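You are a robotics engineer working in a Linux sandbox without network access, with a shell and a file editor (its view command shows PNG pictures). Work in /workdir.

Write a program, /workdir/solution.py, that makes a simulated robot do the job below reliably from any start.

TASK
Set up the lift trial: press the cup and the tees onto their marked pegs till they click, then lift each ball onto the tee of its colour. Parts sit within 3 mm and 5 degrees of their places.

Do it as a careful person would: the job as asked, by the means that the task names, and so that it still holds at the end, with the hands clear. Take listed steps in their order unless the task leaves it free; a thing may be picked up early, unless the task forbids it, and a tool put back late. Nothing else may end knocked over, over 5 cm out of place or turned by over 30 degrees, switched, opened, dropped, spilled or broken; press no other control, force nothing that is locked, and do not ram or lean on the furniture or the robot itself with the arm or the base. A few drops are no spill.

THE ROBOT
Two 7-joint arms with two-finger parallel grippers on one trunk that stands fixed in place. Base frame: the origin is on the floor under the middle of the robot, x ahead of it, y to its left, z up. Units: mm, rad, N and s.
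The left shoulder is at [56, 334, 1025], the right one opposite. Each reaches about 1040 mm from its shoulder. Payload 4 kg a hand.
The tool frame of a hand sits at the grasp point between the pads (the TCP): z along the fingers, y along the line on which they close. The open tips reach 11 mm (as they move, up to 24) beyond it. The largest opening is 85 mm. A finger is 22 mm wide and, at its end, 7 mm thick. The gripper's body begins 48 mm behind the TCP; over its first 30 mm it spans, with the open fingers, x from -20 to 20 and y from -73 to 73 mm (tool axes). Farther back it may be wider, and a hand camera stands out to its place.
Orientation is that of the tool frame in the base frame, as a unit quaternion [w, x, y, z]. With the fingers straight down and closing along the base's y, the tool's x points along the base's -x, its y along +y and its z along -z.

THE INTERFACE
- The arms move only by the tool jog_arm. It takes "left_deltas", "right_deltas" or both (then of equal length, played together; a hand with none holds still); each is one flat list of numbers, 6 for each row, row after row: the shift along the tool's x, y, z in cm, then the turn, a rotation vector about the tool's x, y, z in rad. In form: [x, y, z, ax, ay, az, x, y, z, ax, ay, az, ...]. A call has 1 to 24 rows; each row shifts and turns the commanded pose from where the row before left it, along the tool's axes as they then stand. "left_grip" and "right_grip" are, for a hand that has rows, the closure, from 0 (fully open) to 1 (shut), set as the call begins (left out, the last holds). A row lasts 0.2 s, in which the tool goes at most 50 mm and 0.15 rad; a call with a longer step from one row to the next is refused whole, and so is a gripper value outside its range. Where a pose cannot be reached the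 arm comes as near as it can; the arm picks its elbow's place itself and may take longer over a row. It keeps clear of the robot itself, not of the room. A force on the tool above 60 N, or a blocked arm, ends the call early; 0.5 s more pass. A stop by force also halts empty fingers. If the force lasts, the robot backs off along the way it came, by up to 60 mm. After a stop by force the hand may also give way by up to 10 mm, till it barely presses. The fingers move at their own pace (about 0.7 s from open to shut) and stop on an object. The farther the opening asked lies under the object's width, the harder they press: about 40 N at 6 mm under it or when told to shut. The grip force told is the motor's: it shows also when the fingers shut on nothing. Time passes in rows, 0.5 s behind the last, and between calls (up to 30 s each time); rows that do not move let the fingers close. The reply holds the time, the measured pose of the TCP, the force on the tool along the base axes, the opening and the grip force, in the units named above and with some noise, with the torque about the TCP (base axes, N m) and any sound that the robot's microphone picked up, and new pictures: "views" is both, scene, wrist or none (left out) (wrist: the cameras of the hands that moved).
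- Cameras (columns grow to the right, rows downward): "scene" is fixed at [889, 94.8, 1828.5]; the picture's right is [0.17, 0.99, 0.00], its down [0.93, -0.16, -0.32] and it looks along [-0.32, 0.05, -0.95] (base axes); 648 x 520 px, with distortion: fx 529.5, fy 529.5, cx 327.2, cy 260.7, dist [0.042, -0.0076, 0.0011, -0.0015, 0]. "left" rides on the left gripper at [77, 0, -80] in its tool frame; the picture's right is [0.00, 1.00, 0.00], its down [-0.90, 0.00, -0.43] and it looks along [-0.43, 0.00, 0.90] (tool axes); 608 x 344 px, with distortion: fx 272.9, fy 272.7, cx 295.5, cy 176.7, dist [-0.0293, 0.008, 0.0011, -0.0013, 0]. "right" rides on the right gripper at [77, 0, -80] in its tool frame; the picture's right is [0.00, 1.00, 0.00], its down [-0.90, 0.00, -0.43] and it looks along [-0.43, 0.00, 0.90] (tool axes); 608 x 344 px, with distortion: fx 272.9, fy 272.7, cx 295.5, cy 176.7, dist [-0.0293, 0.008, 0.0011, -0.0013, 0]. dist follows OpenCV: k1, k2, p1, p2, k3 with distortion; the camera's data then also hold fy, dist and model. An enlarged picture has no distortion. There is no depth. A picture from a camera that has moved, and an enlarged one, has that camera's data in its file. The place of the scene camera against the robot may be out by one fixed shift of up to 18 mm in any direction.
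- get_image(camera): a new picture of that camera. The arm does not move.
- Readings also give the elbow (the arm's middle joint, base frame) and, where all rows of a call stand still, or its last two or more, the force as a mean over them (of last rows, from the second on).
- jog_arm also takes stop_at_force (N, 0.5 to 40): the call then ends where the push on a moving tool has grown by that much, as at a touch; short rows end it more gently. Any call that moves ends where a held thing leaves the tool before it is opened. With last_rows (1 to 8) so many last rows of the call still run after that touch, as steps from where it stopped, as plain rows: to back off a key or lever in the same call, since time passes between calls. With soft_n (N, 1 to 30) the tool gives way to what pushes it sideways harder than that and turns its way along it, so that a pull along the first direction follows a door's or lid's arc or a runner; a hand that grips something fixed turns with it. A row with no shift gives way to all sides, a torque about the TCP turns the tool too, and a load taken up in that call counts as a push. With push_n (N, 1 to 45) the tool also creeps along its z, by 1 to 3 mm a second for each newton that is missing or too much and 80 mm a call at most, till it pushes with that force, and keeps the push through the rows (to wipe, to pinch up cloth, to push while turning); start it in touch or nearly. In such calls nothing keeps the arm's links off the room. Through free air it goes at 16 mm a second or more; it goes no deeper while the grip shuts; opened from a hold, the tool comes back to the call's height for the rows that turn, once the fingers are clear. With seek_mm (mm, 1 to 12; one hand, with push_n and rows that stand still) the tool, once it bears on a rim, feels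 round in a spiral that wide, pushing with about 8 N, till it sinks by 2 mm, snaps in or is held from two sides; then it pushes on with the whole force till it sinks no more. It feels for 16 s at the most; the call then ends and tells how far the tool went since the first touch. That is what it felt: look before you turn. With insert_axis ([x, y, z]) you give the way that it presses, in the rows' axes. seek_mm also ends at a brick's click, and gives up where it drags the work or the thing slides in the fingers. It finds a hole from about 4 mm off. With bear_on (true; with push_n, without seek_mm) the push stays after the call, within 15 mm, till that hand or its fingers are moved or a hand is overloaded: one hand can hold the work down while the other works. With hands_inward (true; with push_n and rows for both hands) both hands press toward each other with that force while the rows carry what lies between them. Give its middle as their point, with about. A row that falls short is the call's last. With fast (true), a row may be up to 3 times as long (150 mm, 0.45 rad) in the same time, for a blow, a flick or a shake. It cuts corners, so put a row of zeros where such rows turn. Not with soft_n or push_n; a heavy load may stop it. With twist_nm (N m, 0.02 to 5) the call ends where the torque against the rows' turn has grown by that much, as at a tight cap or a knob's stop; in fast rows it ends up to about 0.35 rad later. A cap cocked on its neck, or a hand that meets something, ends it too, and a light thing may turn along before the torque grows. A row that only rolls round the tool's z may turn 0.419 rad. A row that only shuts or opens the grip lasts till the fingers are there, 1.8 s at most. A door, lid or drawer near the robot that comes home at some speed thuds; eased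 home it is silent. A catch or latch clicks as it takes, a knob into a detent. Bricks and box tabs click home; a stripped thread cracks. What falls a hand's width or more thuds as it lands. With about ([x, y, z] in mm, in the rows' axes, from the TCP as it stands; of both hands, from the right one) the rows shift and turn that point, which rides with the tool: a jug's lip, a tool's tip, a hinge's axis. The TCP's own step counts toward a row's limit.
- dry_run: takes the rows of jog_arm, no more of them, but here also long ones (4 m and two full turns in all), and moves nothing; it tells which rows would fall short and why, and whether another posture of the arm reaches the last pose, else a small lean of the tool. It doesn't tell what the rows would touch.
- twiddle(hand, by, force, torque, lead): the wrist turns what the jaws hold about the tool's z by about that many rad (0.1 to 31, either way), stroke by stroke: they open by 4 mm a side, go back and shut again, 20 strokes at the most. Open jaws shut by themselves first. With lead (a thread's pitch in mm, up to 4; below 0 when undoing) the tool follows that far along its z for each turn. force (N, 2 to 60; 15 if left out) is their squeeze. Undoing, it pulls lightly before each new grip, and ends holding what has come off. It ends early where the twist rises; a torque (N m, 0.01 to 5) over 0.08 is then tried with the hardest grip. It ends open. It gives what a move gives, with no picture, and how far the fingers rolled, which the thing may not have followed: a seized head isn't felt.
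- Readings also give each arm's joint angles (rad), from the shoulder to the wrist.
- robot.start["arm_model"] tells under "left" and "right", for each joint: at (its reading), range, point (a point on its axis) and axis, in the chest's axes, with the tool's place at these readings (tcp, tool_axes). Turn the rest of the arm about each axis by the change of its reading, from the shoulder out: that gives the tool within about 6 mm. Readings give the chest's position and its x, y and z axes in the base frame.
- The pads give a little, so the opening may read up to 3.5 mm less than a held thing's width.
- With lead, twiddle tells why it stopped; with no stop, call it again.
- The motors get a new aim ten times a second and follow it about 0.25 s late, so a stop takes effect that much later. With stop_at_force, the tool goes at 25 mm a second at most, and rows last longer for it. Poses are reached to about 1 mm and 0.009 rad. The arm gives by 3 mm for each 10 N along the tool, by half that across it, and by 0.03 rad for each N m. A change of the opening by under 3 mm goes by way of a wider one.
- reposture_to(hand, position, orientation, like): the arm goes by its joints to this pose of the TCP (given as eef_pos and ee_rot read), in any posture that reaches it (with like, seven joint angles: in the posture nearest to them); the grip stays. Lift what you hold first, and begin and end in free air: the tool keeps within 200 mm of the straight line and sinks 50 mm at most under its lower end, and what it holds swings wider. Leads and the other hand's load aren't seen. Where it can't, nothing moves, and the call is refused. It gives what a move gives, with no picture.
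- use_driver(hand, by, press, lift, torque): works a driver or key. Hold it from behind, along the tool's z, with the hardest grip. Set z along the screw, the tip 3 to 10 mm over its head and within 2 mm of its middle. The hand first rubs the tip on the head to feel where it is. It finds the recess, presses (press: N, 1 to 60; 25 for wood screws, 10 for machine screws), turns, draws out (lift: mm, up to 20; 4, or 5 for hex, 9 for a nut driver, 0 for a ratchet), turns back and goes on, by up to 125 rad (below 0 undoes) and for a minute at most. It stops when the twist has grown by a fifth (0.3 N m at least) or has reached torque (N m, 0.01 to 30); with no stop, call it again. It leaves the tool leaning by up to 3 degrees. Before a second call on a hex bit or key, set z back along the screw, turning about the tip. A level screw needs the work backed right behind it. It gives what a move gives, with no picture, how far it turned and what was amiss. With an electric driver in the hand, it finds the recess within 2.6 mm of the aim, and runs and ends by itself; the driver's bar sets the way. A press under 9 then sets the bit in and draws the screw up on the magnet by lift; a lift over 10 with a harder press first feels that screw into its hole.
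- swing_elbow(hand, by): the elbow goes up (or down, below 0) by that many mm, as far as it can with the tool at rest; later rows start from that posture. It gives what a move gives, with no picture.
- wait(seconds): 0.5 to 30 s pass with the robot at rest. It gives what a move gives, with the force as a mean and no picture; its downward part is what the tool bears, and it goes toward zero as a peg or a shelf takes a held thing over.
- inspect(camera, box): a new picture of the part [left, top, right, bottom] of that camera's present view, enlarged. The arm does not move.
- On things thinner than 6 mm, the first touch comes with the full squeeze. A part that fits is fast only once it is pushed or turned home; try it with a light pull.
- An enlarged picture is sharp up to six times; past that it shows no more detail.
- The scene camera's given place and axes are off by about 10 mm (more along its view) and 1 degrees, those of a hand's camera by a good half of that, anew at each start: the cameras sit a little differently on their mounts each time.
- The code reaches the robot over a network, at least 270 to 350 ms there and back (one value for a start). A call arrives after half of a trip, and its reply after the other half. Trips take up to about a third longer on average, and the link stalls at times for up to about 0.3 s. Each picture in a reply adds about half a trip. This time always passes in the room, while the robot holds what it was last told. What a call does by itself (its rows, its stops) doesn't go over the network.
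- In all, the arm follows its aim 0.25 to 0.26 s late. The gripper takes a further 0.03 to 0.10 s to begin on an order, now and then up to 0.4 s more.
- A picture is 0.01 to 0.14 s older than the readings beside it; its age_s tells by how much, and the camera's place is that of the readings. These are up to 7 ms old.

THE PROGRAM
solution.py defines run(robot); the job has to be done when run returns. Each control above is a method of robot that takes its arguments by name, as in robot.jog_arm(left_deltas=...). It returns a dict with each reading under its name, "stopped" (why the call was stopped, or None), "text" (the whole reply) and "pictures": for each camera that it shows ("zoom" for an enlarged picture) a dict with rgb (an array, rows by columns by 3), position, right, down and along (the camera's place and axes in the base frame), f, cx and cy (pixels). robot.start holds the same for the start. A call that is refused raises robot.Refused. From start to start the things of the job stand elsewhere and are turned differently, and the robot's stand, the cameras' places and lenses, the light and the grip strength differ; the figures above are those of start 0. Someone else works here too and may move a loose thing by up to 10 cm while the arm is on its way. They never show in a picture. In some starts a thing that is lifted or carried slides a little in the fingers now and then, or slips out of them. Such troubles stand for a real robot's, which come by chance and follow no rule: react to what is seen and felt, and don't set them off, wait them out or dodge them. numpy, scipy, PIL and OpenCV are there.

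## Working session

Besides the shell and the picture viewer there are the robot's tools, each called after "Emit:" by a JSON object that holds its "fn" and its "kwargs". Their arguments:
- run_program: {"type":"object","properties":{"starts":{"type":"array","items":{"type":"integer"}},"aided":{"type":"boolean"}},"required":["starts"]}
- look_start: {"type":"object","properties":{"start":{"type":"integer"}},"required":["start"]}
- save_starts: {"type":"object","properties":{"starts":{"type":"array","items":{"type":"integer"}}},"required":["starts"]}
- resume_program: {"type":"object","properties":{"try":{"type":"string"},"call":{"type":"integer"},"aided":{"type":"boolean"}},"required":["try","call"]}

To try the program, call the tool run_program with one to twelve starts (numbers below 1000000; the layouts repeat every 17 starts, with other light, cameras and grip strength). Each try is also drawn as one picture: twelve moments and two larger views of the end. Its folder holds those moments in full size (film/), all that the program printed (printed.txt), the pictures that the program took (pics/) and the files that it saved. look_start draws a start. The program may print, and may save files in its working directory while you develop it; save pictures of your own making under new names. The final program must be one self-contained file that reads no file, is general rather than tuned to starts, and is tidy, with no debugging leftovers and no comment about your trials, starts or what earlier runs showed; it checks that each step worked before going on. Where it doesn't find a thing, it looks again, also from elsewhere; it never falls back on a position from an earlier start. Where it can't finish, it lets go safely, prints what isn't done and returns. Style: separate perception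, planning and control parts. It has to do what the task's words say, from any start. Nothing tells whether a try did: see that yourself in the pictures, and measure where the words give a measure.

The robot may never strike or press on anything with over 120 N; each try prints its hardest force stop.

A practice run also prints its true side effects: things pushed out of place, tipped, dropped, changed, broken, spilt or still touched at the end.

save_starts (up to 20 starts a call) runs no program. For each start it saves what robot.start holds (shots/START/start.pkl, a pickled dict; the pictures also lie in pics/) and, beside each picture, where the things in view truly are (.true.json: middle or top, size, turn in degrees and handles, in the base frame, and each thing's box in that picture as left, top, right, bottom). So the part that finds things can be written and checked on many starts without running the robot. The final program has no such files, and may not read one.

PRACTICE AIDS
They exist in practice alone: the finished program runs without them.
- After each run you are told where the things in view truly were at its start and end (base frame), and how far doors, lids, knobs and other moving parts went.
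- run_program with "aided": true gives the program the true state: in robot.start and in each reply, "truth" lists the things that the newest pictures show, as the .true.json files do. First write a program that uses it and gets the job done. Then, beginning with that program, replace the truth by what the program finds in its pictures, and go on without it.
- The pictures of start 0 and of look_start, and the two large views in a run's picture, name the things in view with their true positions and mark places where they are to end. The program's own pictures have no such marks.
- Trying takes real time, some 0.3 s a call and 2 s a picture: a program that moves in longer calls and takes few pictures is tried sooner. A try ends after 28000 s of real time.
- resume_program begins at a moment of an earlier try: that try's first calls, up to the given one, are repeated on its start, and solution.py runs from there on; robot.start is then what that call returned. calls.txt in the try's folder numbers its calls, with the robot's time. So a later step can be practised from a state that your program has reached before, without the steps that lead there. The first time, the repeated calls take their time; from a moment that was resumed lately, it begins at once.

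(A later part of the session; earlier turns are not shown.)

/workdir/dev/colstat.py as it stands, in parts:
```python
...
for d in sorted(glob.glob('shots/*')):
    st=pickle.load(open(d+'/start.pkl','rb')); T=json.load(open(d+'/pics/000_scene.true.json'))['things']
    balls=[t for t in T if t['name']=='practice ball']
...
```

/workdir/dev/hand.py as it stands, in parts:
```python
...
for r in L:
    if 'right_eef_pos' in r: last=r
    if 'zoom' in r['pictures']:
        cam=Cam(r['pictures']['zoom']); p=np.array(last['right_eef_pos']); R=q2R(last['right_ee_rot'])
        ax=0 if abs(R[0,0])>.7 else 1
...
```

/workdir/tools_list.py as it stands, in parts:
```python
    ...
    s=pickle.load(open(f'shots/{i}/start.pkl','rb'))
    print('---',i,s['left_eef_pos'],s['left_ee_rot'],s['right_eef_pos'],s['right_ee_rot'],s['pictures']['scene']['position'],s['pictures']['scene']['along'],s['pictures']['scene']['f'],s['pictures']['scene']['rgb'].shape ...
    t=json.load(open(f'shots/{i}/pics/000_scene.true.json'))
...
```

```bash
cd /workdir; ls; ls dev runs; cat dev/base.py; cat dev/survey.py
```

```text
dev
pics
runs
shots
solution.py
start0
tools_list.py
v
dev:
ba0.py
base.py
colstat.py
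dims.py
hand.py
mont.py
showlog.py
survey.py

runs:
002_start3
003_start0
004_start0
005_start0
006_start0
007_start1
007_start2
007_start3
007_start4
007_start5
007_start6
007_start7
007_start8
import numpy as np, pickle, math
from scipy.spatial.transform import Rotation as Rot
DOWN=np.diag([-1.,1.,-1.])
def q2R(q): return Rot.from_quat([q[1],q[2],q[3],q[0]]).as_matrix()
def Rz(a): return Rot.from_rotvec([0,0,a]).as_matrix()
def Ry(a): return Rot.from_rotvec([0,a,0]).as_matrix()
def Rx(a): return Rot.from_rotvec([a,0,0]).as_matrix()
LOG=[]
class Arm:
    def __init__(s,robot,side):
        s.r=robot; s.side=side; s.take(robot.start); s.cp=s.p.copy(); s.cR=s.R.copy()
    def take(s,r):
        s.last=r
        if s.side+'_eef_pos' in r:
            s.p=np.array(r[s.side+'_eef_pos'],float); s.R=q2R(r[s.side+'_ee_rot'])
    def rows(s,p,R,step=45,ang=0.14,n=None):
        w=Rot.from_matrix(s.cR.T@R).as_rotvec(); d=np.array(p,float)-s.cp
        n=n or max(1,math.ceil(max(np.linalg.norm(d)/step,np.linalg.norm(w)/ang)))
        out=[];Rc=s.cR
        for i in range(n):
            out.append(list(Rc.T@d/n/10)+list(w/n)); Rc=Rc@Rot.from_rotvec(w/n).as_matrix()
        return out
    def jog(s,rows,grip=None,**k):
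        a={s.side+'_deltas':[float(x) for r in rows for x in r]}
        if grip is not None: a[s.side+'_grip']=float(grip)
        r=s.r.jog_arm(**a,**k); s.take(r); LOG.append(r); return r
    def go(s,p,R=None,grip=None,step=45,views=None,hold=0,**k):
        R=s.cR if R is None else R
        rows=s.rows(p,R,step)+[[0]*6]*hold
        while rows:
            kk=dict(k)
            if len(rows)<=24 and views: kk['views']=views
            r=s.jog(rows[:24],grip,**kk); rows=rows[24:]
            if r['stopped']: break
        s.cp=np.array(p,float); s.cR=R
        print('go',s.side,np.round(p,1),'->',s.p,'rot err',np.round(Rot.from_matrix(s.R@R.T).as_rotvec(),4),'t',r['time'],'F',r[s.side+'_wrist_force'],'gap',r[s.side+'_finger_gap'],r[s.side+'_grip_force'],'q',r[s.side+'_joint angles'],r['stopped'])
        return r
def proj(pic,P):
    d=np.array(P,float)-pic['position']
    return np.array([pic['cx']+pic['f']*(d@pic['right'])/(d@pic['along']),pic['cy']+pic['f']*(d@pic['down'])/(d@pic['along'])])
def zoom(robot,cam,pic,P,half):
    u,v=proj(pic,P); H,W=pic['rgb'].shape[:2]
    hx=half; hy=half*H/W
    u=np.clip(u,hx,W-hx); v=np.clip(v,hy,H-hy)
    r=robot.inspect(camera=cam,box=[int(u-hx),int(v-hy),int(u+hx),int(v+hy)]); LOG.append(r); return r
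def dump(): pickle.dump(LOG,open('log.pkl','wb'))
def pose(psi,th):
    psi=math.radians(psi); th=math.radians(th)
    z=np.array([math.sin(th)*math.cos(psi),math.sin(th)*math.sin(psi),-math.cos(th)])
    x=np.array([math.cos(th)*math.cos(psi),math.cos(th)*math.sin(psi),math.sin(th)])
    return np.column_stack([x,np.cross(z,x),z])
def flip(a,robot):
    m=robot.start['arm_model'][a.side]
    s=np.sign(np.dot(m['axis'][6],m['tool_axes'][2]))
    d=-np.sign(a.last[a.side+'_joint angles'][6])*s
    a.jog([[0,0,0,0,0,d*math.pi/8]]*8); a.cR=a.cR@Rz(math.pi)
def extra(r):
    std=('time','left_','right_','chest','right joints','left joints')
    e=[l for l in r['text'].split('\n') if not l.startswith(std)]
    if e: print('   >>',e)
def mv(a,p,R=None,tol=None,**k):
    R=a.R if R is None else R
    a.cp=a.p.copy(); a.cR=a.R.copy(); r=a.go(p,R,**k); extra(r)
    for i in range(3):
        if tol is None or r['stopped'] or np.linalg.norm(a.p-p)<tol: break
        a.cp=a.p.copy(); a.cR=a.R.copy(); r=a.go(p,R,hold=1); extra(r)
    return r
def snap(robot,cam):
    r=robot.get_image(camera=cam); LOG.append(r); return r
def tr(r,n):
    for t in r.get('truth',[]):
        if t['name']==n: print('   truth',t)
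def boxes(gap):
    g=gap/2; e=np.interp(gap,[28,40,56,70,85],[24,22.5,20,16,11])
    B=[(-11,11,g,g+7,e-6,e),(-11,11,g,g+14,e-37,e-6),(-19,19,g,g+20,e-50,e-36),(-14,14,g,g+34,e-60,e-42),(-15,15,g,(g+34+70)/2+3,e-80,e-55),(-20,20,0,71,e-104,e-72),(-20,20,0,42,-100,-48),
       (-40,40,0,40,-320,-100),(-59,-35,0,22,-121,-81),(35,98,0,18,-125,-79),(30,82,0,52,-180,-135)]
    B=np.array(B,float); return (B[:,0::2]+B[:,1::2])/2,(B[:,1::2]-B[:,0::2])/2
def cloud(t):
    c=np.array(t['centre']); r=t['size'][0]/2; z0,z1=t['foot_top_z']
    if t['name']=='practice ball':
        a,b=np.meshgrid(np.linspace(0,6.28,16),np.linspace(-.6,1.57,8)); return c+20*np.stack([np.cos(a)*np.cos(b),np.sin(a)*np.cos(b),np.sin(b)],-1).reshape(-1,3)
    a,z=np.meshgrid(np.linspace(0,6.28,16),np.linspace(z0,z1,12)); r=r if r>20 else 14
    return np.stack([c[0]+r*np.cos(a),c[1]+r*np.sin(a),z],-1).reshape(-1,3)
def clear(p,R,gap,P):
    q=(P-p)@R; q[:,1]=abs(q[:,1]); c,h=boxes(gap)
    return np.linalg.norm(np.maximum(abs(q[:,None]-c)-h,0),axis=2).min()
def pick_psi(a,p,gap,P,th=30,up=120):
    S=np.array([60,330 if a.side=='left' else -330,1025.]); p0=math.degrees(math.atan2(p[1]-S[1],p[0]-S[0])); best=None
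    for d in range(-90,91,10):
        R=pose(p0+d,th)
        if max(np.linalg.norm(p+[0,0,h]-309*R[:,2]-S) for h in (0,up))>715: continue
        c=min(clear(p+[0,0,h],R,gap,P) for h in (0,20,40,70))
        s=min(c,14)-abs(d)*0.03
        if best is None or s>best[0]: best=(s,R,c,d)
    print('  psi',best[2],best[3]); return best[1]
STATE={}
def watch(robot):
    orig=robot.jog_arm
    def f(**k):
        r=orig(**k); note(r); return r
    robot.jog_arm=f
def note(r):
    balls=[t for t in r['truth'] if t['name']=='practice ball']
    if len(balls)==5:
        for c,t in zip(['red','yellow','green','blue','purple'],balls): STATE[c+' ball']=t
    for t in r['truth']:
        if t['name'].endswith(('tee','cup','board','rest')): STATE[t['name']]=t
    if 'heard' in r or r['stopped']: print('  !!',r['time'],r.get('heard'),r['stopped'])
def rel(a,n):
    t=STATE[n]; return f"{n} rel {np.round(np.array(t['centre'])-a.p,1)} tilt {t['tilt']} yaw {t['yaw']} at {t['centre']} gap {a.last[a.side+'_finger_gap']} t {a.last['time']}"
def run(robot):
    watch(robot); note(robot.start)
    a=Arm(robot,'right'); a.cR=DOWN; flip(a,robot)
    b=Arm(robot,'left'); b.cR=DOWN; flip(b,robot)
    mv(b,[500,450,1020],pose(0,30))
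    bd=STATE['trial board']; y=math.radians(bd['yaw']); ex=np.array([math.cos(y),math.sin(y)]); ey=np.array([-ex[1],ex[0]])
    names=['red tee','yellow tee','green tee','blue tee','purple tee','catch cup']
    PEG={n:np.array(bd['centre'][:2])+ex*s+ey*3.2 for n,s in zip(names,[-150,-92,-34,24,82,150])}
    start={k:v['centre'] for k,v in STATE.items()}
    def others(n): return np.vstack([cloud(t) for k,t in STATE.items() if k!=n and k.endswith(('tee','cup','ball'))])
    def moved(tag):
        for k,v in STATE.items():
            if k in start and np.linalg.norm(np.array(v['centre'])-start[k])>4: print('  MOVED',tag,k,start[k],v['centre'],v['tilt'],'hands',a.p,b.p,a.last['time'],b.last['time']); 
            start[k]=v['centre']
    for n in names[5:]+names[:5]+[c+' ball' for c in ['red','yellow','green','blue','purple']]:
        ball=n.endswith('ball'); arm=b if ball else a
        if n=='red ball': mv(a,[500,-400,1020],pose(0,30))
        for attempt in range(4):
            print('=====',n,attempt); moved('before')
            t=STATE[n]; c=np.array(t['centre']); H=t['size'][2]; cup=n=='catch cup'
            if (t['tilt']>20 and not ball) or c[2]<700: print('  LOST',t); break
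            w=40 if ball else 56 if cup else 28
            off=np.array([0,0,7 if ball else H/2-8 if cup else H/2+(5 if H<40 else 2)])
            gap=w+16; p=c+off
            try: R=pick_psi(arm,p,gap,others(n))
            except TypeError: print('  unreachable',t); break
            mv(arm,[*p[:2],950],R,grip=1-gap/85); moved('above')
            if np.linalg.norm(STATE[n]['centre']-c)>3: continue
            mv(arm,p+[0,0,40],R,tol=1); moved('hover')
            if np.linalg.norm(STATE[n]['centre']-c)>3: mv(arm,[*p[:2],950]); continue
            mv(arm,p,R,tol=0.8); moved('down')
            r=arm.jog([[0]*6],grip=1); print('  grip ',rel(arm,n)); moved('grip')
            del start[n]
            dest=np.array([*PEG[n.replace('ball','tee')],741.3+H/2])
            if ball: dest[2]=741.3+STATE[n.replace('ball','tee')]['size'][2]+16.7
            R2=pick_psi(arm,dest+off,w+12,others(n) if not ball else np.vstack([cloud(t) for k,t in STATE.items() if k not in(n,n.replace('ball','tee')) and k.endswith(('tee','cup','ball'))]),up=60)
            top=max(dest[2]+off[2]+30,(885 if not ball else dest[2]+25)+H/2+off[2])
            top=min(top,990)
            ok=True
            for tag,q,Rq in [('lift1',p+[0,0,25],R),('lift2',[*p[:2],top],R),('carry',[*dest[:2],top],R2),('lower',dest+off+[0,0,25],R2)]:
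                r=mv(arm,np.array(q,float),Rq,step=30); print('  '+tag,rel(arm,n))
                if r['stopped'] or np.linalg.norm(np.array(STATE[n]['centre'])-arm.p+off)>22 or r[arm.side+'_finger_gap']<w-12: ok=False; break
            if not ok:
                r=robot.wait(seconds=2); note(r); r=snap(robot,'scene'); note(r); print('  SLIPPED',rel(arm,n)); snap(robot,arm.side)
                mv(arm,[*arm.p[:2],960],grip=0.3); continue
            if np.linalg.norm(np.array(STATE[n]['centre'])-arm.p+off)>3 or (STATE[n]['tilt']>1 and not ball): print('  SLID'); snap(robot,arm.side)
            o=arm.p-STATE[n]['centre']; dn=R2.T@[0,0,-1.]
            if ball:
                mv(arm,dest+o+[0,0,3],R2,tol=1)
                arm.jog([list(dn*0.15)+[0,0,0]]*6,stop_at_force=2.5)
            else:
                mv(arm,dest+o+[0,0,14.5],R2,tol=0.7)
                r=arm.jog([[0]*6]*4,push_n=25,seek_mm=4,insert_axis=list(dn))
            print('  placed',rel(arm,n))
            arm.jog([[0]*6],grip=1-(w+12)/85); mv(arm,[*arm.p[:2],960]); print('  end',STATE[n]['centre'],STATE[n]['tilt'])
            break
    mv(b,[500,400,1020],pose(0,30))
```

```bash
cd /workdir; cat dev/ba0.py; cat dev/mont.py; cat dev/showlog.py; ls shots/0 shots/0/pics; cat shots/0/pics/*scene.true.json | head -c 5000
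```

```text
import pickle,numpy as np,cv2
from scipy.spatial.transform import Rotation as Rot
from scipy.optimize import least_squares
from scipy import ndimage as ndi
class Cam:
    def __init__(s,pic,he=np.zeros(6)):
        s.pic=pic; s.rgb=pic['rgb']; s.f=pic['f']; s.fy=pic.get('fy',s.f); s.c=np.array([pic['cx'],pic['cy']]); s.dist=np.array(pic.get('dist',np.zeros(5)),float)
        R=np.column_stack([pic['right'],pic['down'],pic['along']]); u,_,v=np.linalg.svd(R); s.R0=u@v; s.p0=np.array(pic['position'],float)
        s.set(he)
    def set(s,he):
        s.p=s.p0+s.R0@he[:3]; s.R=s.R0@Rot.from_rotvec(he[3:]).as_matrix()
    def proj(s,P):
        q=(np.atleast_2d(P)-s.p)@s.R; x=q[:,0]/q[:,2]; y=q[:,1]/q[:,2]; r2=x*x+y*y; k1,k2,p1,p2,k3=s.dist
        g=1+k1*r2+k2*r2*r2+k3*r2**3
        return np.column_stack([(x*g+2*p1*x*y+p2*(r2+2*x*x))*s.f,(y*g+p1*(r2+2*y*y)+2*p2*x*y)*s.fy])+s.c
    def norm(s,uv):
        K=np.array([[s.f,0,s.c[0]],[0,s.fy,s.c[1]],[0,0,1]])
        n=cv2.undistortPoints(np.asarray(uv,float).reshape(-1,1,2),K,s.dist).reshape(-1,2)
        return np.column_stack([n,np.ones(len(n))])
    def plane(s,uv,z):
        d=s.norm(uv)@s.R.T
        return s.p+d*((z-s.p[2])/d[:,2])[:,None]
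HUE={'red':(170,8),'yellow':(17,32),'green':(45,85),'blue':(100,122),'purple':(125,155)}
def mask(rgb,c):
    h,s,v=cv2.split(cv2.cvtColor(rgb,cv2.COLOR_RGB2HSV)); a,b=HUE[c]
    m=((h>=a)&(h<=b)) if a<b else ((h>=a)|(h<=b))
    return m&(s>(130 if c=='yellow' else 80))&(v>40)
if __name__=='__main__':
  L=pickle.load(open('runs/004_start0/log.pkl','rb'))
  pics=[(k,p) for r in L for k,p in r['pictures'].items() if k in('right','zoom')][:24]
  nom={c:np.array([743,152-55*i,742.]) for i,c in enumerate(HUE)}
  for kind in ('right','zoom'):
    obs=[]
    for k,p in pics:
        if k!=kind: continue
        cam=Cam(p)
        for j,c in enumerate(HUE):
            m=mask(cam.rgb,c); n,lab,st,cen=cv2.connectedComponentsWithStats(m.astype(np.uint8))
            for i in range(1,n):
                if st[i,4]<150: continue
                if np.linalg.norm(cam.plane(cen[i:i+1],742)[0]-nom[c])>22: continue
                cont=max(cv2.findContours((lab==i).astype(np.uint8),cv2.RETR_EXTERNAL,cv2.CHAIN_APPROX_NONE)[0],key=len)[:,0].astype(float)
                P=cam.plane(cont,742)[:,:2]
                f=least_squares(lambda x:np.linalg.norm(P-x[:2],axis=1)-x[2],[*P.mean(0),18],loss='cauchy',f_scale=.5)
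                if np.mean(abs(f.fun)<1)<0.85: continue
                t=np.linspace(0,2*np.pi,60,endpoint=False); u=np.column_stack([np.cos(t),np.sin(t),0*t]); C=np.array([*f.x[:2],742])
                rr=np.linspace(-3,3,61); S=cam.proj((C+u[:,None]*(f.x[2]+rr)[None,:,None]).reshape(-1,3))
                img=cam.rgb.astype(float)
                prof=np.stack([ndi.map_coordinates(img[...,q],S.T[::-1],order=1,cval=np.nan) for q in range(3)],-1).reshape(60,61,3)
                a=prof[:,:10].mean(1); b=prof[:,-10:].mean(1); w=((prof-b[:,None])*(a-b)[:,None]).sum(-1)/((a-b)**2).sum(-1)[:,None]
                e=-3.05+w.sum(1)*0.1; ok=np.isfinite(e)&(abs(e)<2)
                uv=cam.proj(C+u[ok]*(f.x[2]+e[ok])[:,None])
                obs.append((cam,j,cam.norm(uv)))
    def res(x):
        out=[]
        for cam,j,n in obs:
            cam.set(x[:6]); d=n@cam.R.T; P=cam.p+d*((x[6]-cam.p[2])/d[:,2])[:,None]
            out.append(np.linalg.norm(P[:,:2]-x[8+2*j:10+2*j],axis=1)-x[7])
        return np.concatenate(out)
    x0=np.r_[np.zeros(6),742,18,np.concatenate([nom[c][:2] for c in HUE])]
    f=least_squares(res,x0,loss='soft_l1',f_scale=.3,x_scale=np.r_[1,1,1,.003,.003,.003,np.ones(12)])
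    np.set_printoptions(precision=4,suppress=True)
    print(kind,len(obs),'he',f.x[:6],'z,r',f.x[6:8],'rms',np.sqrt(np.mean(f.fun**2)),np.median(abs(f.fun)));print(f.x[8:].reshape(5,2), np.diff(f.x[8:].reshape(5,2),axis=0))
import sys,numpy as np
from PIL import Image, ImageDraw
out=sys.argv[1]; cols=int(sys.argv[2]); fs=sys.argv[3:]
ims=[Image.open(f).convert('RGB') for f in fs]
W=max(i.width for i in ims);H=max(i.height for i in ims)
M=Image.new('RGB',(W*cols,H*((len(ims)+cols-1)//cols)))
for k,(i,f) in enumerate(zip(ims,fs)):
    ImageDraw.Draw(i).text((3,3),f.split('/')[-1],fill=(255,255,0))
    M.paste(i,((k%cols)*W,(k//cols)*H))
M.save(out)
import pickle,sys
L=pickle.load(open(sys.argv[1]+'/log.pkl','rb'))
std=('time','left_','right_','chest')
for i,r in enumerate(L):
    ex=[l for l in r['text'].split('\n') if not l.startswith(std)]
    print(i,r.get('time'),r['stopped'],ex)
shots/0:
pics
start.pkl

shots/0/pics:
000_left.json
000_left.png
000_left.true.json
000_right.json
000_right.png
000_right.true.json
000_scene.json
000_scene.png
000_scene.true.json
{"time_s": 0.0, "things": [{"name": "trial board", "centre": [743.0, 7.0, 741.0], "size": [370.0, 80.0, 23.0], "yaw": -90.0, "tilt": 0, "foot_top_z": [730.0, 753.0], "box": [178, 333, 367, 406]}, {"name": "practice ball", "centre": [765.0, 347.0, 764.0], "size": [40.0, 40.0, 40.0], "yaw": -177.0, "tilt": 0, "foot_top_z": [744.0, 784.0], "box": [433, 338, 453, 358]}, {"name": "practice ball", "centre": [709.0, 314.0, 764.0], "size": [40.0, 40.0, 40.0], "yaw": -177.0, "tilt": 0, "foot_top_z": [744.0, 784.0], "box": [410, 314, 429, 333]}, {"name": "practice ball", "centre": [762.0, 407.0, 764.0], "size": [40.0, 40.0, 40.0], "yaw": -177.0, "tilt": 0, "foot_top_z": [744.0, 784.0], "box": [461, 331, 482, 351]}, {"name":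 "practice ball", "centre": [706.0, 374.0, 764.0], "size": [40.0, 40.0, 40.0], "yaw": -177.0, "tilt": 0, "foot_top_z": [744.0, 784.0], "box": [438, 307, 458, 327]}, {"name": "practice ball", "centre": [769.0, 287.0, 764.0], "size": [40.0, 40.0, 40.0], "yaw": -177.0, "tilt": 0, "foot_top_z": [744.0, 784.0], "box": [404, 345, 424, 365]}, {"name": "red tee", "centre": [655.0, 6.0, 748.0], "size": [32.0, 32.0, 35.0], "yaw": -80.0, "tilt": 0, "foot_top_z": [730.0, 765.0], "box": [258, 317, 275, 335]}, {"name": "yellow tee", "centre": [646.0, 111.0, 760.0], "size": [32.0, 32.0, 60.0], "yaw": -110.0, "tilt": 0, "foot_top_z": [730.0, 790.0], "box": [309, 301, 324, 321]}, {"name": "green tee", "centre": [591.0, 6.0, 773.0], "size": [32.0, 32.0, 85.0], "yaw": -73.0, "tilt": 0, "foot_top_z": [730.0, 815.0], "box": [251, 280, 271, 305]}, {"name": "blue tee", "centre": [764.0, -241.0, 785.0], "size": [32.0, 32.0, 110.0], "yaw": -106.0, "tilt": 0, "foot_top_z": [730.0, 840.0], "box": [123, 391, 159, 412]}, {"name": "purple tee", "centre": [696.0, -318.0, 798.0], "size": [32.0, 32.0, 135.0], "yaw": -60.0, "tilt": 0, "foot_top_z": [730.0, 865.0], "box": [71, 360, 118, 385]}, {"name": "catch cup", "centre": [602.0, -185.0, 763.0], "size": [56.0, 56.0, 66.0], "yaw": -98.0, "tilt": 0, "foot_top_z": [730.0, 796.0], "box": [148, 298, 184, 331]}]}
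```

View /workdir/start0/pics/000_scene.png

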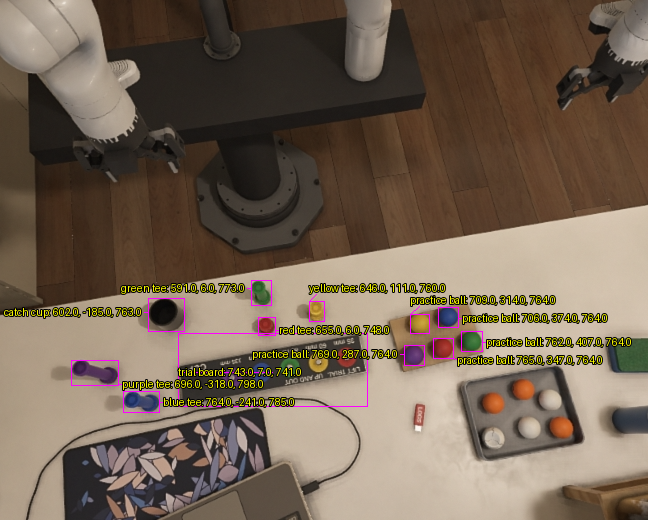

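```bash
cd /workdir; ls runs/004_start0/pics runs/005_start0/pics runs/006_start0/pics; python3 dev/mont.py v/m1.png 2 $(ls runs/004_start0/pics/*right.png | head -6); python3 dev/mont.py v/m2.png 3 shots/{101,102,103,104,105,106}/pics/000_scene.png
```

```text
runs/004_start0/pics:
000_left.json
000_left.png
000_right.json
000_right.png
000_scene.json
000_scene.png
005_right.json
005_right.png
006_zoom.json
006_zoom.png
007_zoom.json
007_zoom.png
008_zoom.json
008_zoom.png
012_right.json
012_right.png
013_zoom.json
013_zoom.png
014_zoom.json
014_zoom.png
015_zoom.json
015_zoom.png
019_right.json
019_right.png
020_zoom.json
020_zoom.png
021_zoom.json
021_zoom.png
022_zoom.json
022_zoom.png
026_right.json
026_right.png
027_zoom.json
027_zoom.png
028_zoom.json
028_zoom.png
029_zoom.json
029_zoom.png
033_right.json
033_right.png
034_zoom.json
034_zoom.png
035_zoom.json
035_zoom.png
036_zoom.json
036_zoom.png
040_right.json
040_right.png
041_zoom.json
041_zoom.png
042_zoom.json
042_zoom.png
043_zoom.json
043_zoom.png
067_right.json
067_right.png
067_scene.json
067_scene.png
068_zoom.json
068_zoom.png
069_zoom.json
069_zoom.png
070_zoom.json
070_zoom.png
074_right.json
074_right.png
074_scene.json
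074_scene.png
075_zoom.json
075_zoom.png
079_right.json
079_right.png
079_scene.json
079_scene.png
080_right.json
080_right.png
080_scene.json
080_scene.png
081_right.json
081_right.png
081_scene.json
081_scene.png
082_right.json
082_right.png
082_scene.json
082_scene.png
083_right.json
083_right.png
083_scene.json
083_scene.png
087_left.json
087_left.png
087_scene.json
087_scene.png
089_left.json
089_left.png
089_scene.json
089_scene.png

runs/005_start0/pics:
000_left.json
000_left.png
000_right.json
000_right.png
000_scene.json
000_scene.png
009_right.json
009_right.png
015_right.json
015_right.png
016_right.json
016_right.png
017_zoom.json
017_zoom.png
018_right.json
018_right.png
020_zoom.json
020_zoom.png
024_right.json
024_right.png
050_right.json
050_right.png
053_right.json
053_right.png
059_right.json
059_right.png
065_right.json
065_right.png
066_right.json
066_right.png
068_zoom.json
068_zoom.png
069_right.json
069_right.png
070_zoom.json
070_zoom.png
077_right.json
077_right.png
103_right.json
103_right.png
106_right.json
106_right.png
113_right.json
113_right.png
117_right.json
117_right.png
119_right.json
119_right.png
120_zoom.json
120_zoom.png
121_right.json
121_right.png
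122_zoom.json
122_zoom.png
128_right.json
128_right.png
130_right.json
130_right.png
133_right.json
133_right.png
141_right.json
141_right.png
145_right.json
145_right.png
146_right.json
146_right.png
148_zoom.json
148_zoom.png
149_right.json
149_right.png
150_zoom.json
150_zoom.png
156_right.json
156_right.png
159_right.json
159_right.png
161_right.json
161_right.png
167_right.json
167_right.png
172_right.json
172_right.png
174_right.json
174_right.png
175_zoom.json
175_zoom.png
178_right.json
178_right.png
179_zoom.json
179_zoom.png
186_right.json
186_right.png
188_right.json
188_right.png
190_right.json
190_right.png
198_right.json
198_right.png
201_right.json
201_right.png
203_right.json
203_right.png
204_zoom.json
204_zoom.png
207_right.json
207_right.png
208_zoom.json
208_zoom.png
215_right.json
215_right.png
217_right.json
217_right.png
219_right.json
219_right.png

runs/006_start0/pics:
229_left.json
229_left.png
230_zoom.json
230_zoom.png
231_zoom.json
231_zoom.png
233_left.json
233_left.png
234_zoom.json
234_zoom.png
236_left.json
236_left.png
237_zoom.json
237_zoom.png
239_left.json
239_left.png
240_zoom.json
240_zoom.png
244_left.json
244_left.png
245_zoom.json
245_zoom.png
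246_zoom.json
246_zoom.png
248_left.json
248_left.png
249_zoom.json
249_zoom.png
251_left.json
251_left.png
252_zoom.json
252_zoom.png
254_left.json
254_left.png
255_zoom.json
255_zoom.png
262_left.json
262_left.png
267_left.json
267_left.png
269_left.json
269_left.png
270_left.json
270_left.png
272_left.json
272_left.png
274_left.json
274_left.png
279_left.json
279_left.png
285_left.json
285_left.png
286_left.json
286_left.png
287_left.json
287_left.png
292_left.json
292_left.png
295_left.json
295_left.png
301_left.json
301_left.png
304_left.json
304_left.png
305_left.json
305_left.png
306_left.json
306_left.png
312_left.json
312_left.png
314_left.json
314_left.png
318_left.json
318_left.png
322_left.json
322_left.png
324_left.json
324_left.png
325_left.json
325_left.png
330_left.json
330_left.png
332_left.json
332_left.png
338_left.json
338_left.png
342_left.json
342_left.png
343_left.json
343_left.png
344_left.json
344_left.png
349_left.json
349_left.png
352_left.json
352_left.png
353_left.json
353_left.png
353_scene.json
353_scene.png
```

View /workdir/v/m1.png

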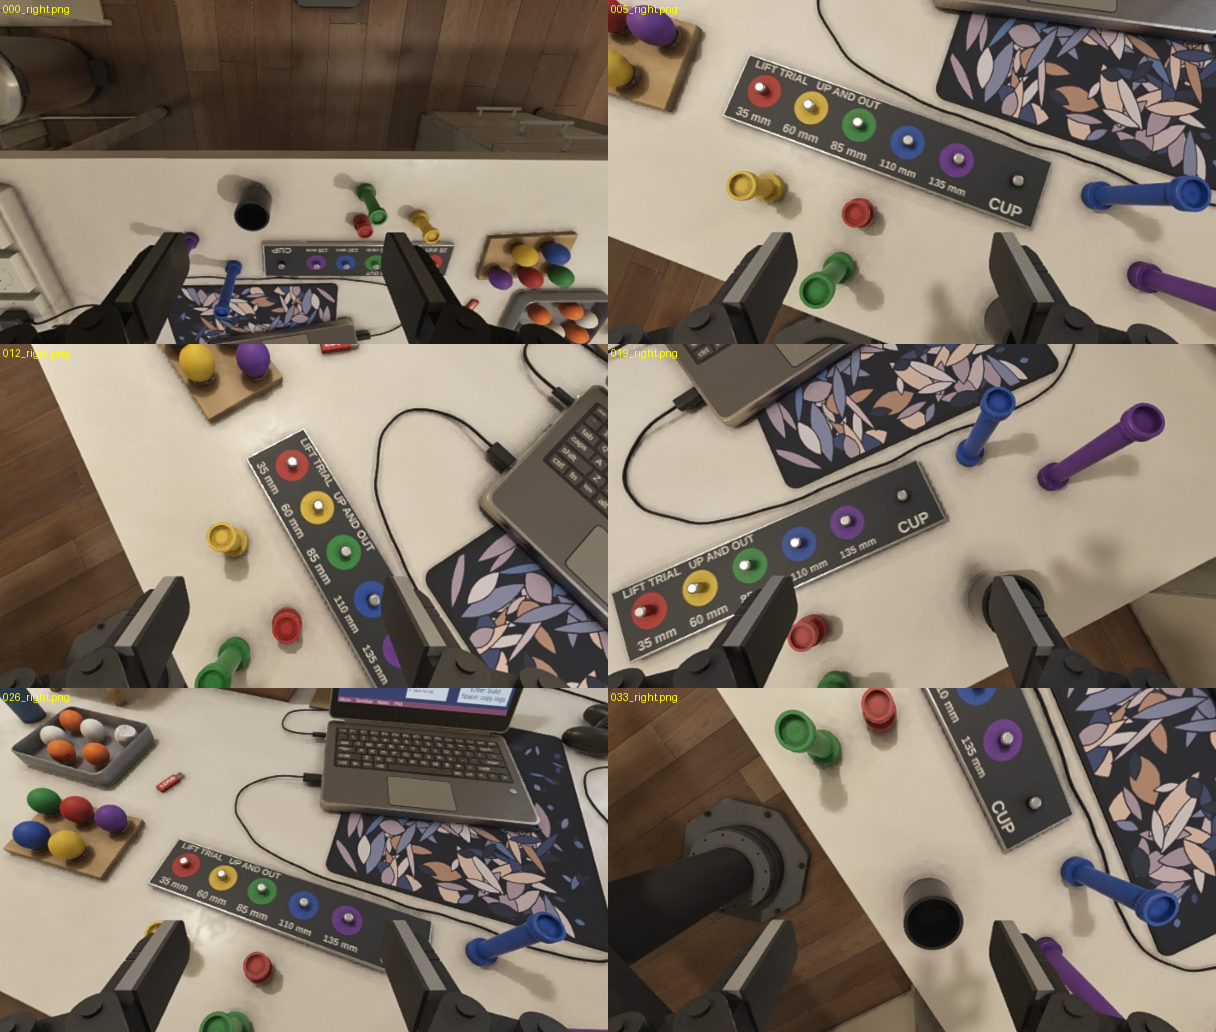

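View /workdir/v/m2.png

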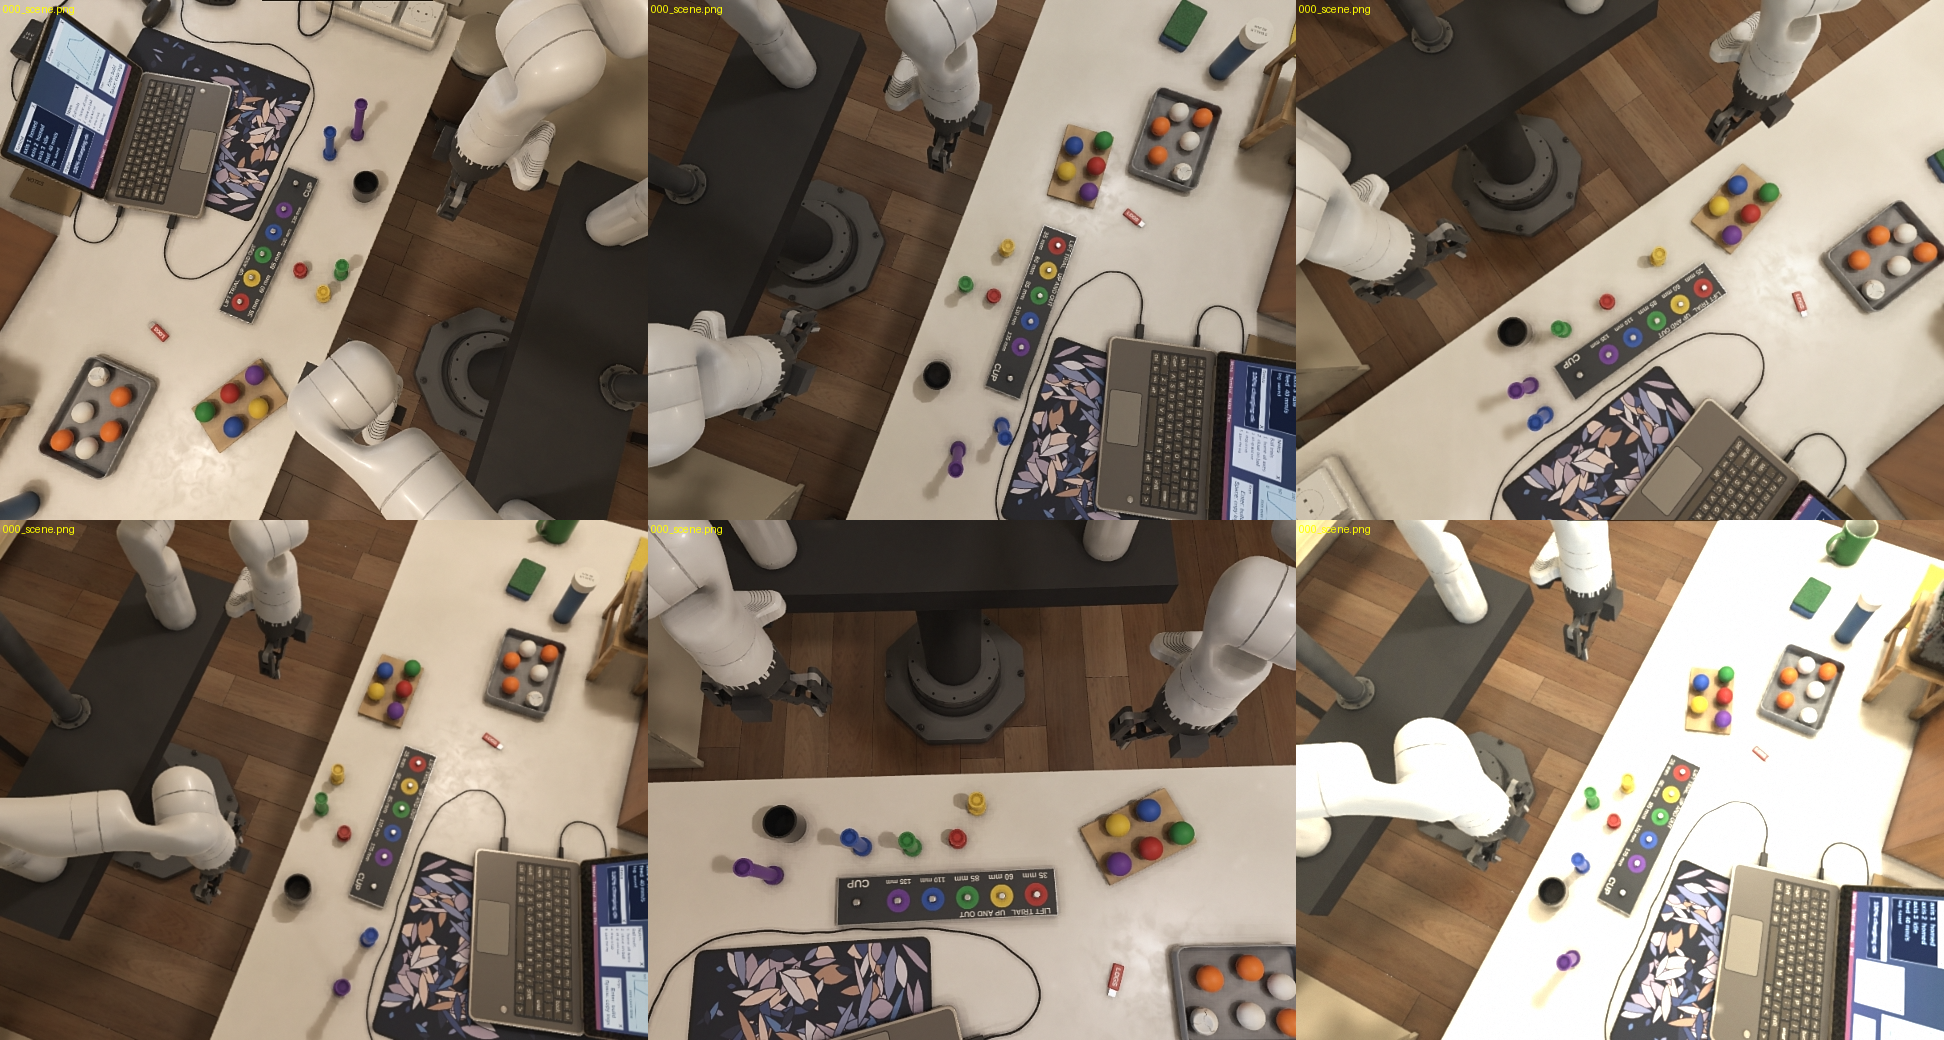

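```bash
cd /workdir; cat > dev/st.py <<'E'
import pickle,glob,numpy as np,json
rows=[]
for f in sorted(glob.glob('shots/*/start.pkl'),key=lambda s:int(s.split('/')[1])):
    s=pickle.load(open(f,'rb'))
    t=json.load(open(f.replace('start.pkl','pics/000_scene.true.json')))['things']
    b=[x for x in t if x['name']=='trial board']
    rows.append(np.r_[s['left_eef_pos'],s['left_joint angles'][6],s['right_eef_pos'],s['right_joint angles'][6],s['left_ee_rot'],s['right_ee_rot'],s['chest position'],s['pictures']['scene']['position'],b[0]['foot_top_z'][0] if b else 730])
R=np.array(rows); np.set_printoptions(precision=2,suppress=True,linewidth=200)
print(R.min(0));print(R.max(0)); print(np.sort(R[:,3]),np.sort(R[:,7]))
print([k for k in s]); print(s['arm_model']['left'])
L=pickle.load(open('runs/005_start0/log.pkl','rb'))
for r in L:
    if 'right' in r['pictures']: print([k for k in r]); print({k:(v if k!='rgb' else v.shape) for k,v in r['pictures']['right'].items()}); break
E
python3 dev/st.py; grep -n -B3 -A3 "SLID\|SLIPPED" runs/007_start[12]/printed.txt | grep -v "go right\|go left" | cut -c1-220 | head -50
python3 dev/mont.py v/m1.png 2 runs/005_start0/pics/{190,198,201,203,207,215}_right.png
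```

```text
[ 292.7   147.5   970.5    -2.39  414.8  -245.2   970.9     2.4     0.      0.      1.      0.      0.      0.      1.      0.     -0.2    -0.1  1024.6   538.8  -382.7  1653.3   730.  ]
[ 566.7   672.6  1071.7     2.75  524.7  -123.   1076.7     2.59    0.      0.      1.      0.      0.      0.      1.      0.      0.1     0.3  1025.    898.1   318.1  2044.7   730.  ]
[-2.39 -2.36 -2.33 -2.3   2.37  2.41  2.44  2.46  2.47  2.48  2.49  2.5   2.52  2.54  2.55  2.58  2.58  2.6   2.6   2.6   2.61  2.61  2.62  2.63  2.63  2.64  2.65  2.65  2.66  2.67  2.67  2.67  2.68
  2.69  2.7   2.71  2.75] [2.4  2.42 2.43 2.43 2.44 2.44 2.44 2.45 2.45 2.45 2.46 2.47 2.47 2.47 2.47 2.47 2.48 2.48 2.48 2.48 2.48 2.48 2.48 2.5  2.51 2.51 2.51 2.51 2.52 2.52 2.52 2.53 2.53 2.55 2.56 2.57 2.59]
['stopped', 'text', 'time', 'left_eef_pos', 'left_ee_rot', 'left_wrist_force', 'left_moment', 'left_finger_gap', 'left_grip_force', 'left_joint angles', 'left_elbow', 'right_eef_pos', 'right_ee_rot', 'right_wrist_force', 'right_moment', 'right_finger_gap', 'right_grip_force', 'right_joint angles', 'right_elbow', 'chest position', 'chest axes', 'pictures', 'arm_model']
{'at': [-0.14853, 0.47176, -0.69743, 1.37986, 0.30089, 1.39626, 2.59565], 'range': [[-3.05433, 3.05433], [-2.19911, 2.19911], [-3.05433, 3.05433], [0.03491, 2.53073], [-3.05433, 3.05433], [-2.04204, 2.04204], [-3.05433, 3.05433]], 'point': [[60.0, 330.0, -128.4], [59.2, 335.3, 0.0], [152.8, 355.8, 187.4], [244.5, 364.6, 376.7], [417.0, 252.6, 342.4], [506.1, 198.2, 324.1], [506.1, 198.0, 156.7]], 'axis': [[0.0, 0.0, -1.0], [-0.1481, 0.989, 0.0], [0.4495, 0.0673, 0.8908], [0.4523, 0.8428, -0.2919], [0.8416, -0.5116, -0.1731], [0.5194, 0.8545, 0.0], [0.0005, -0.0003, -1.0]], 'slides': [False, False, False, False, False, False,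 False], 'tcp': [506.2, 198.0, 14.6], 'tool_axes': [[-1.0, 0.0002, -0.0005], [0.0002, 1.0, -0.0003], [0.0005, -0.0003, -1.0]]}
['stopped', 'text', 'taken', 'truth', 'pictures']
{'position': array([ 628.3, -183.9,  929.9]), 'right': array([-0., -1.,  0.]), 'down': array([-1.  , -0.  , -0.08]), 'along': array([ 0.08, -0.  , -1.  ]), 'f': 272.9, 'cx': 295.5, 'cy': 176.7, 'fy': 272.7, 'dist': array([-0.03,  0.01,  0.  , -0.  ,  0.  ]), 'model': 'radial', 'age_s': 0.034, 'rgb': (344, 608, 3)}
runs/007_start1/printed.txt-7-  !! 25.6 thud stopped in row 5 (right hand): the held thing left the tool; the commanded pose is now the measured one
runs/007_start1/printed.txt-8-   >> ['heard: thud', 'stopped in row 5 (right hand): the held thing left the tool; the commanded pose is now the measured one']
runs/007_start1/printed.txt-9-  carry catch cup rel [ -91.9  -22.4 -180.6] tilt 0 yaw -97.0 at [632.0, -189.0, 763.0] gap 0.0 t 25.6
runs/007_start1/printed.txt:10:  SLIPPED catch cup rel [ -91.9  -22.4 -180.6] tilt 0 yaw -97.0 at [632.0, -189.0, 763.0] gap 0.0 t 25.6
runs/007_start1/printed.txt-11-===== catch cup 1
runs/007_start1/printed.txt-12-  psi 7.384468920532244 20
runs/007_start1/printed.txt-13-  grip  catch cup rel [  0.9   0.6 -24.8] tilt 0 yaw -97.0 at [633.0, -189.0, 763.0] gap 55.6 t 39.9
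--
runs/007_start2/printed.txt-17-  lift2 red tee rel [ -0.2   0.3 -23.2] tilt 0 yaw -108.0 at [638.0, -56.0, 902.0] gap 27.2 t 48.7
runs/007_start2/printed.txt-18-  carry red tee rel [ -0.5   0.1 -25.3] tilt 2 yaw -157.0 at [737.0, 159.0, 901.0] gap 27.2 t 51.5
runs/007_start2/printed.txt-19-  lower red tee rel [ -0.2   0.  -25.2] tilt 2 yaw -157.0 at [738.0, 158.0, 781.0] gap 27.2 t 53.3
runs/007_start2/printed.txt:20:  SLID
runs/007_start2/printed.txt-21-  !! 59.5 snap stopped in row 4 (right hand): it sank and bears again, or is held from two sides; the commanded pose is now the measured one
runs/007_start2/printed.txt-22-  placed red tee rel [ -0.5  -0.9 -24.1] tilt 0 yaw -158.0 at [740.0, 158.0, 759.0] gap 27.2 t 59.5
runs/007_start2/printed.txt-23-  end [740.0, 158.0, 759.0] 0
--
runs/007_start2/printed.txt-95-  lift2 green ball rel [-0.3  0.1 -7.5] tilt 1 yaw 179.0 at [652.0, 378.0, 888.0] gap 39.5 t 226.8
runs/007_start2/printed.txt-96-  carry green ball rel [-0.5  2.  -4. ] tilt 2 yaw 112.0 at [737.0, 43.0, 891.0] gap 39.5 t 230.2
runs/007_start2/printed.txt-97-  lower green ball rel [-0.5  1.7 -3.7] tilt 1 yaw 112.0 at [736.0, 44.0, 872.0] gap 39.5 t 231.2
runs/007_start2/printed.txt:98:  SLID
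runs/007_start2/printed.txt-99-  !! 234.4 None stopped in row 4 (left hand): the force on the tool changed by as much as was asked; the commanded pose now lies on the row's line, as far along as the tool got
runs/007_start2/printed.txt-100-  placed green ball rel [-1.1  2.3 -4.2] tilt 1 yaw 111.0 at [737.0, 42.0, 843.0] gap 39.5 t 234.4
runs/007_start2/printed.txt-101-  end [738.0, 42.0, 843.0] 1
```

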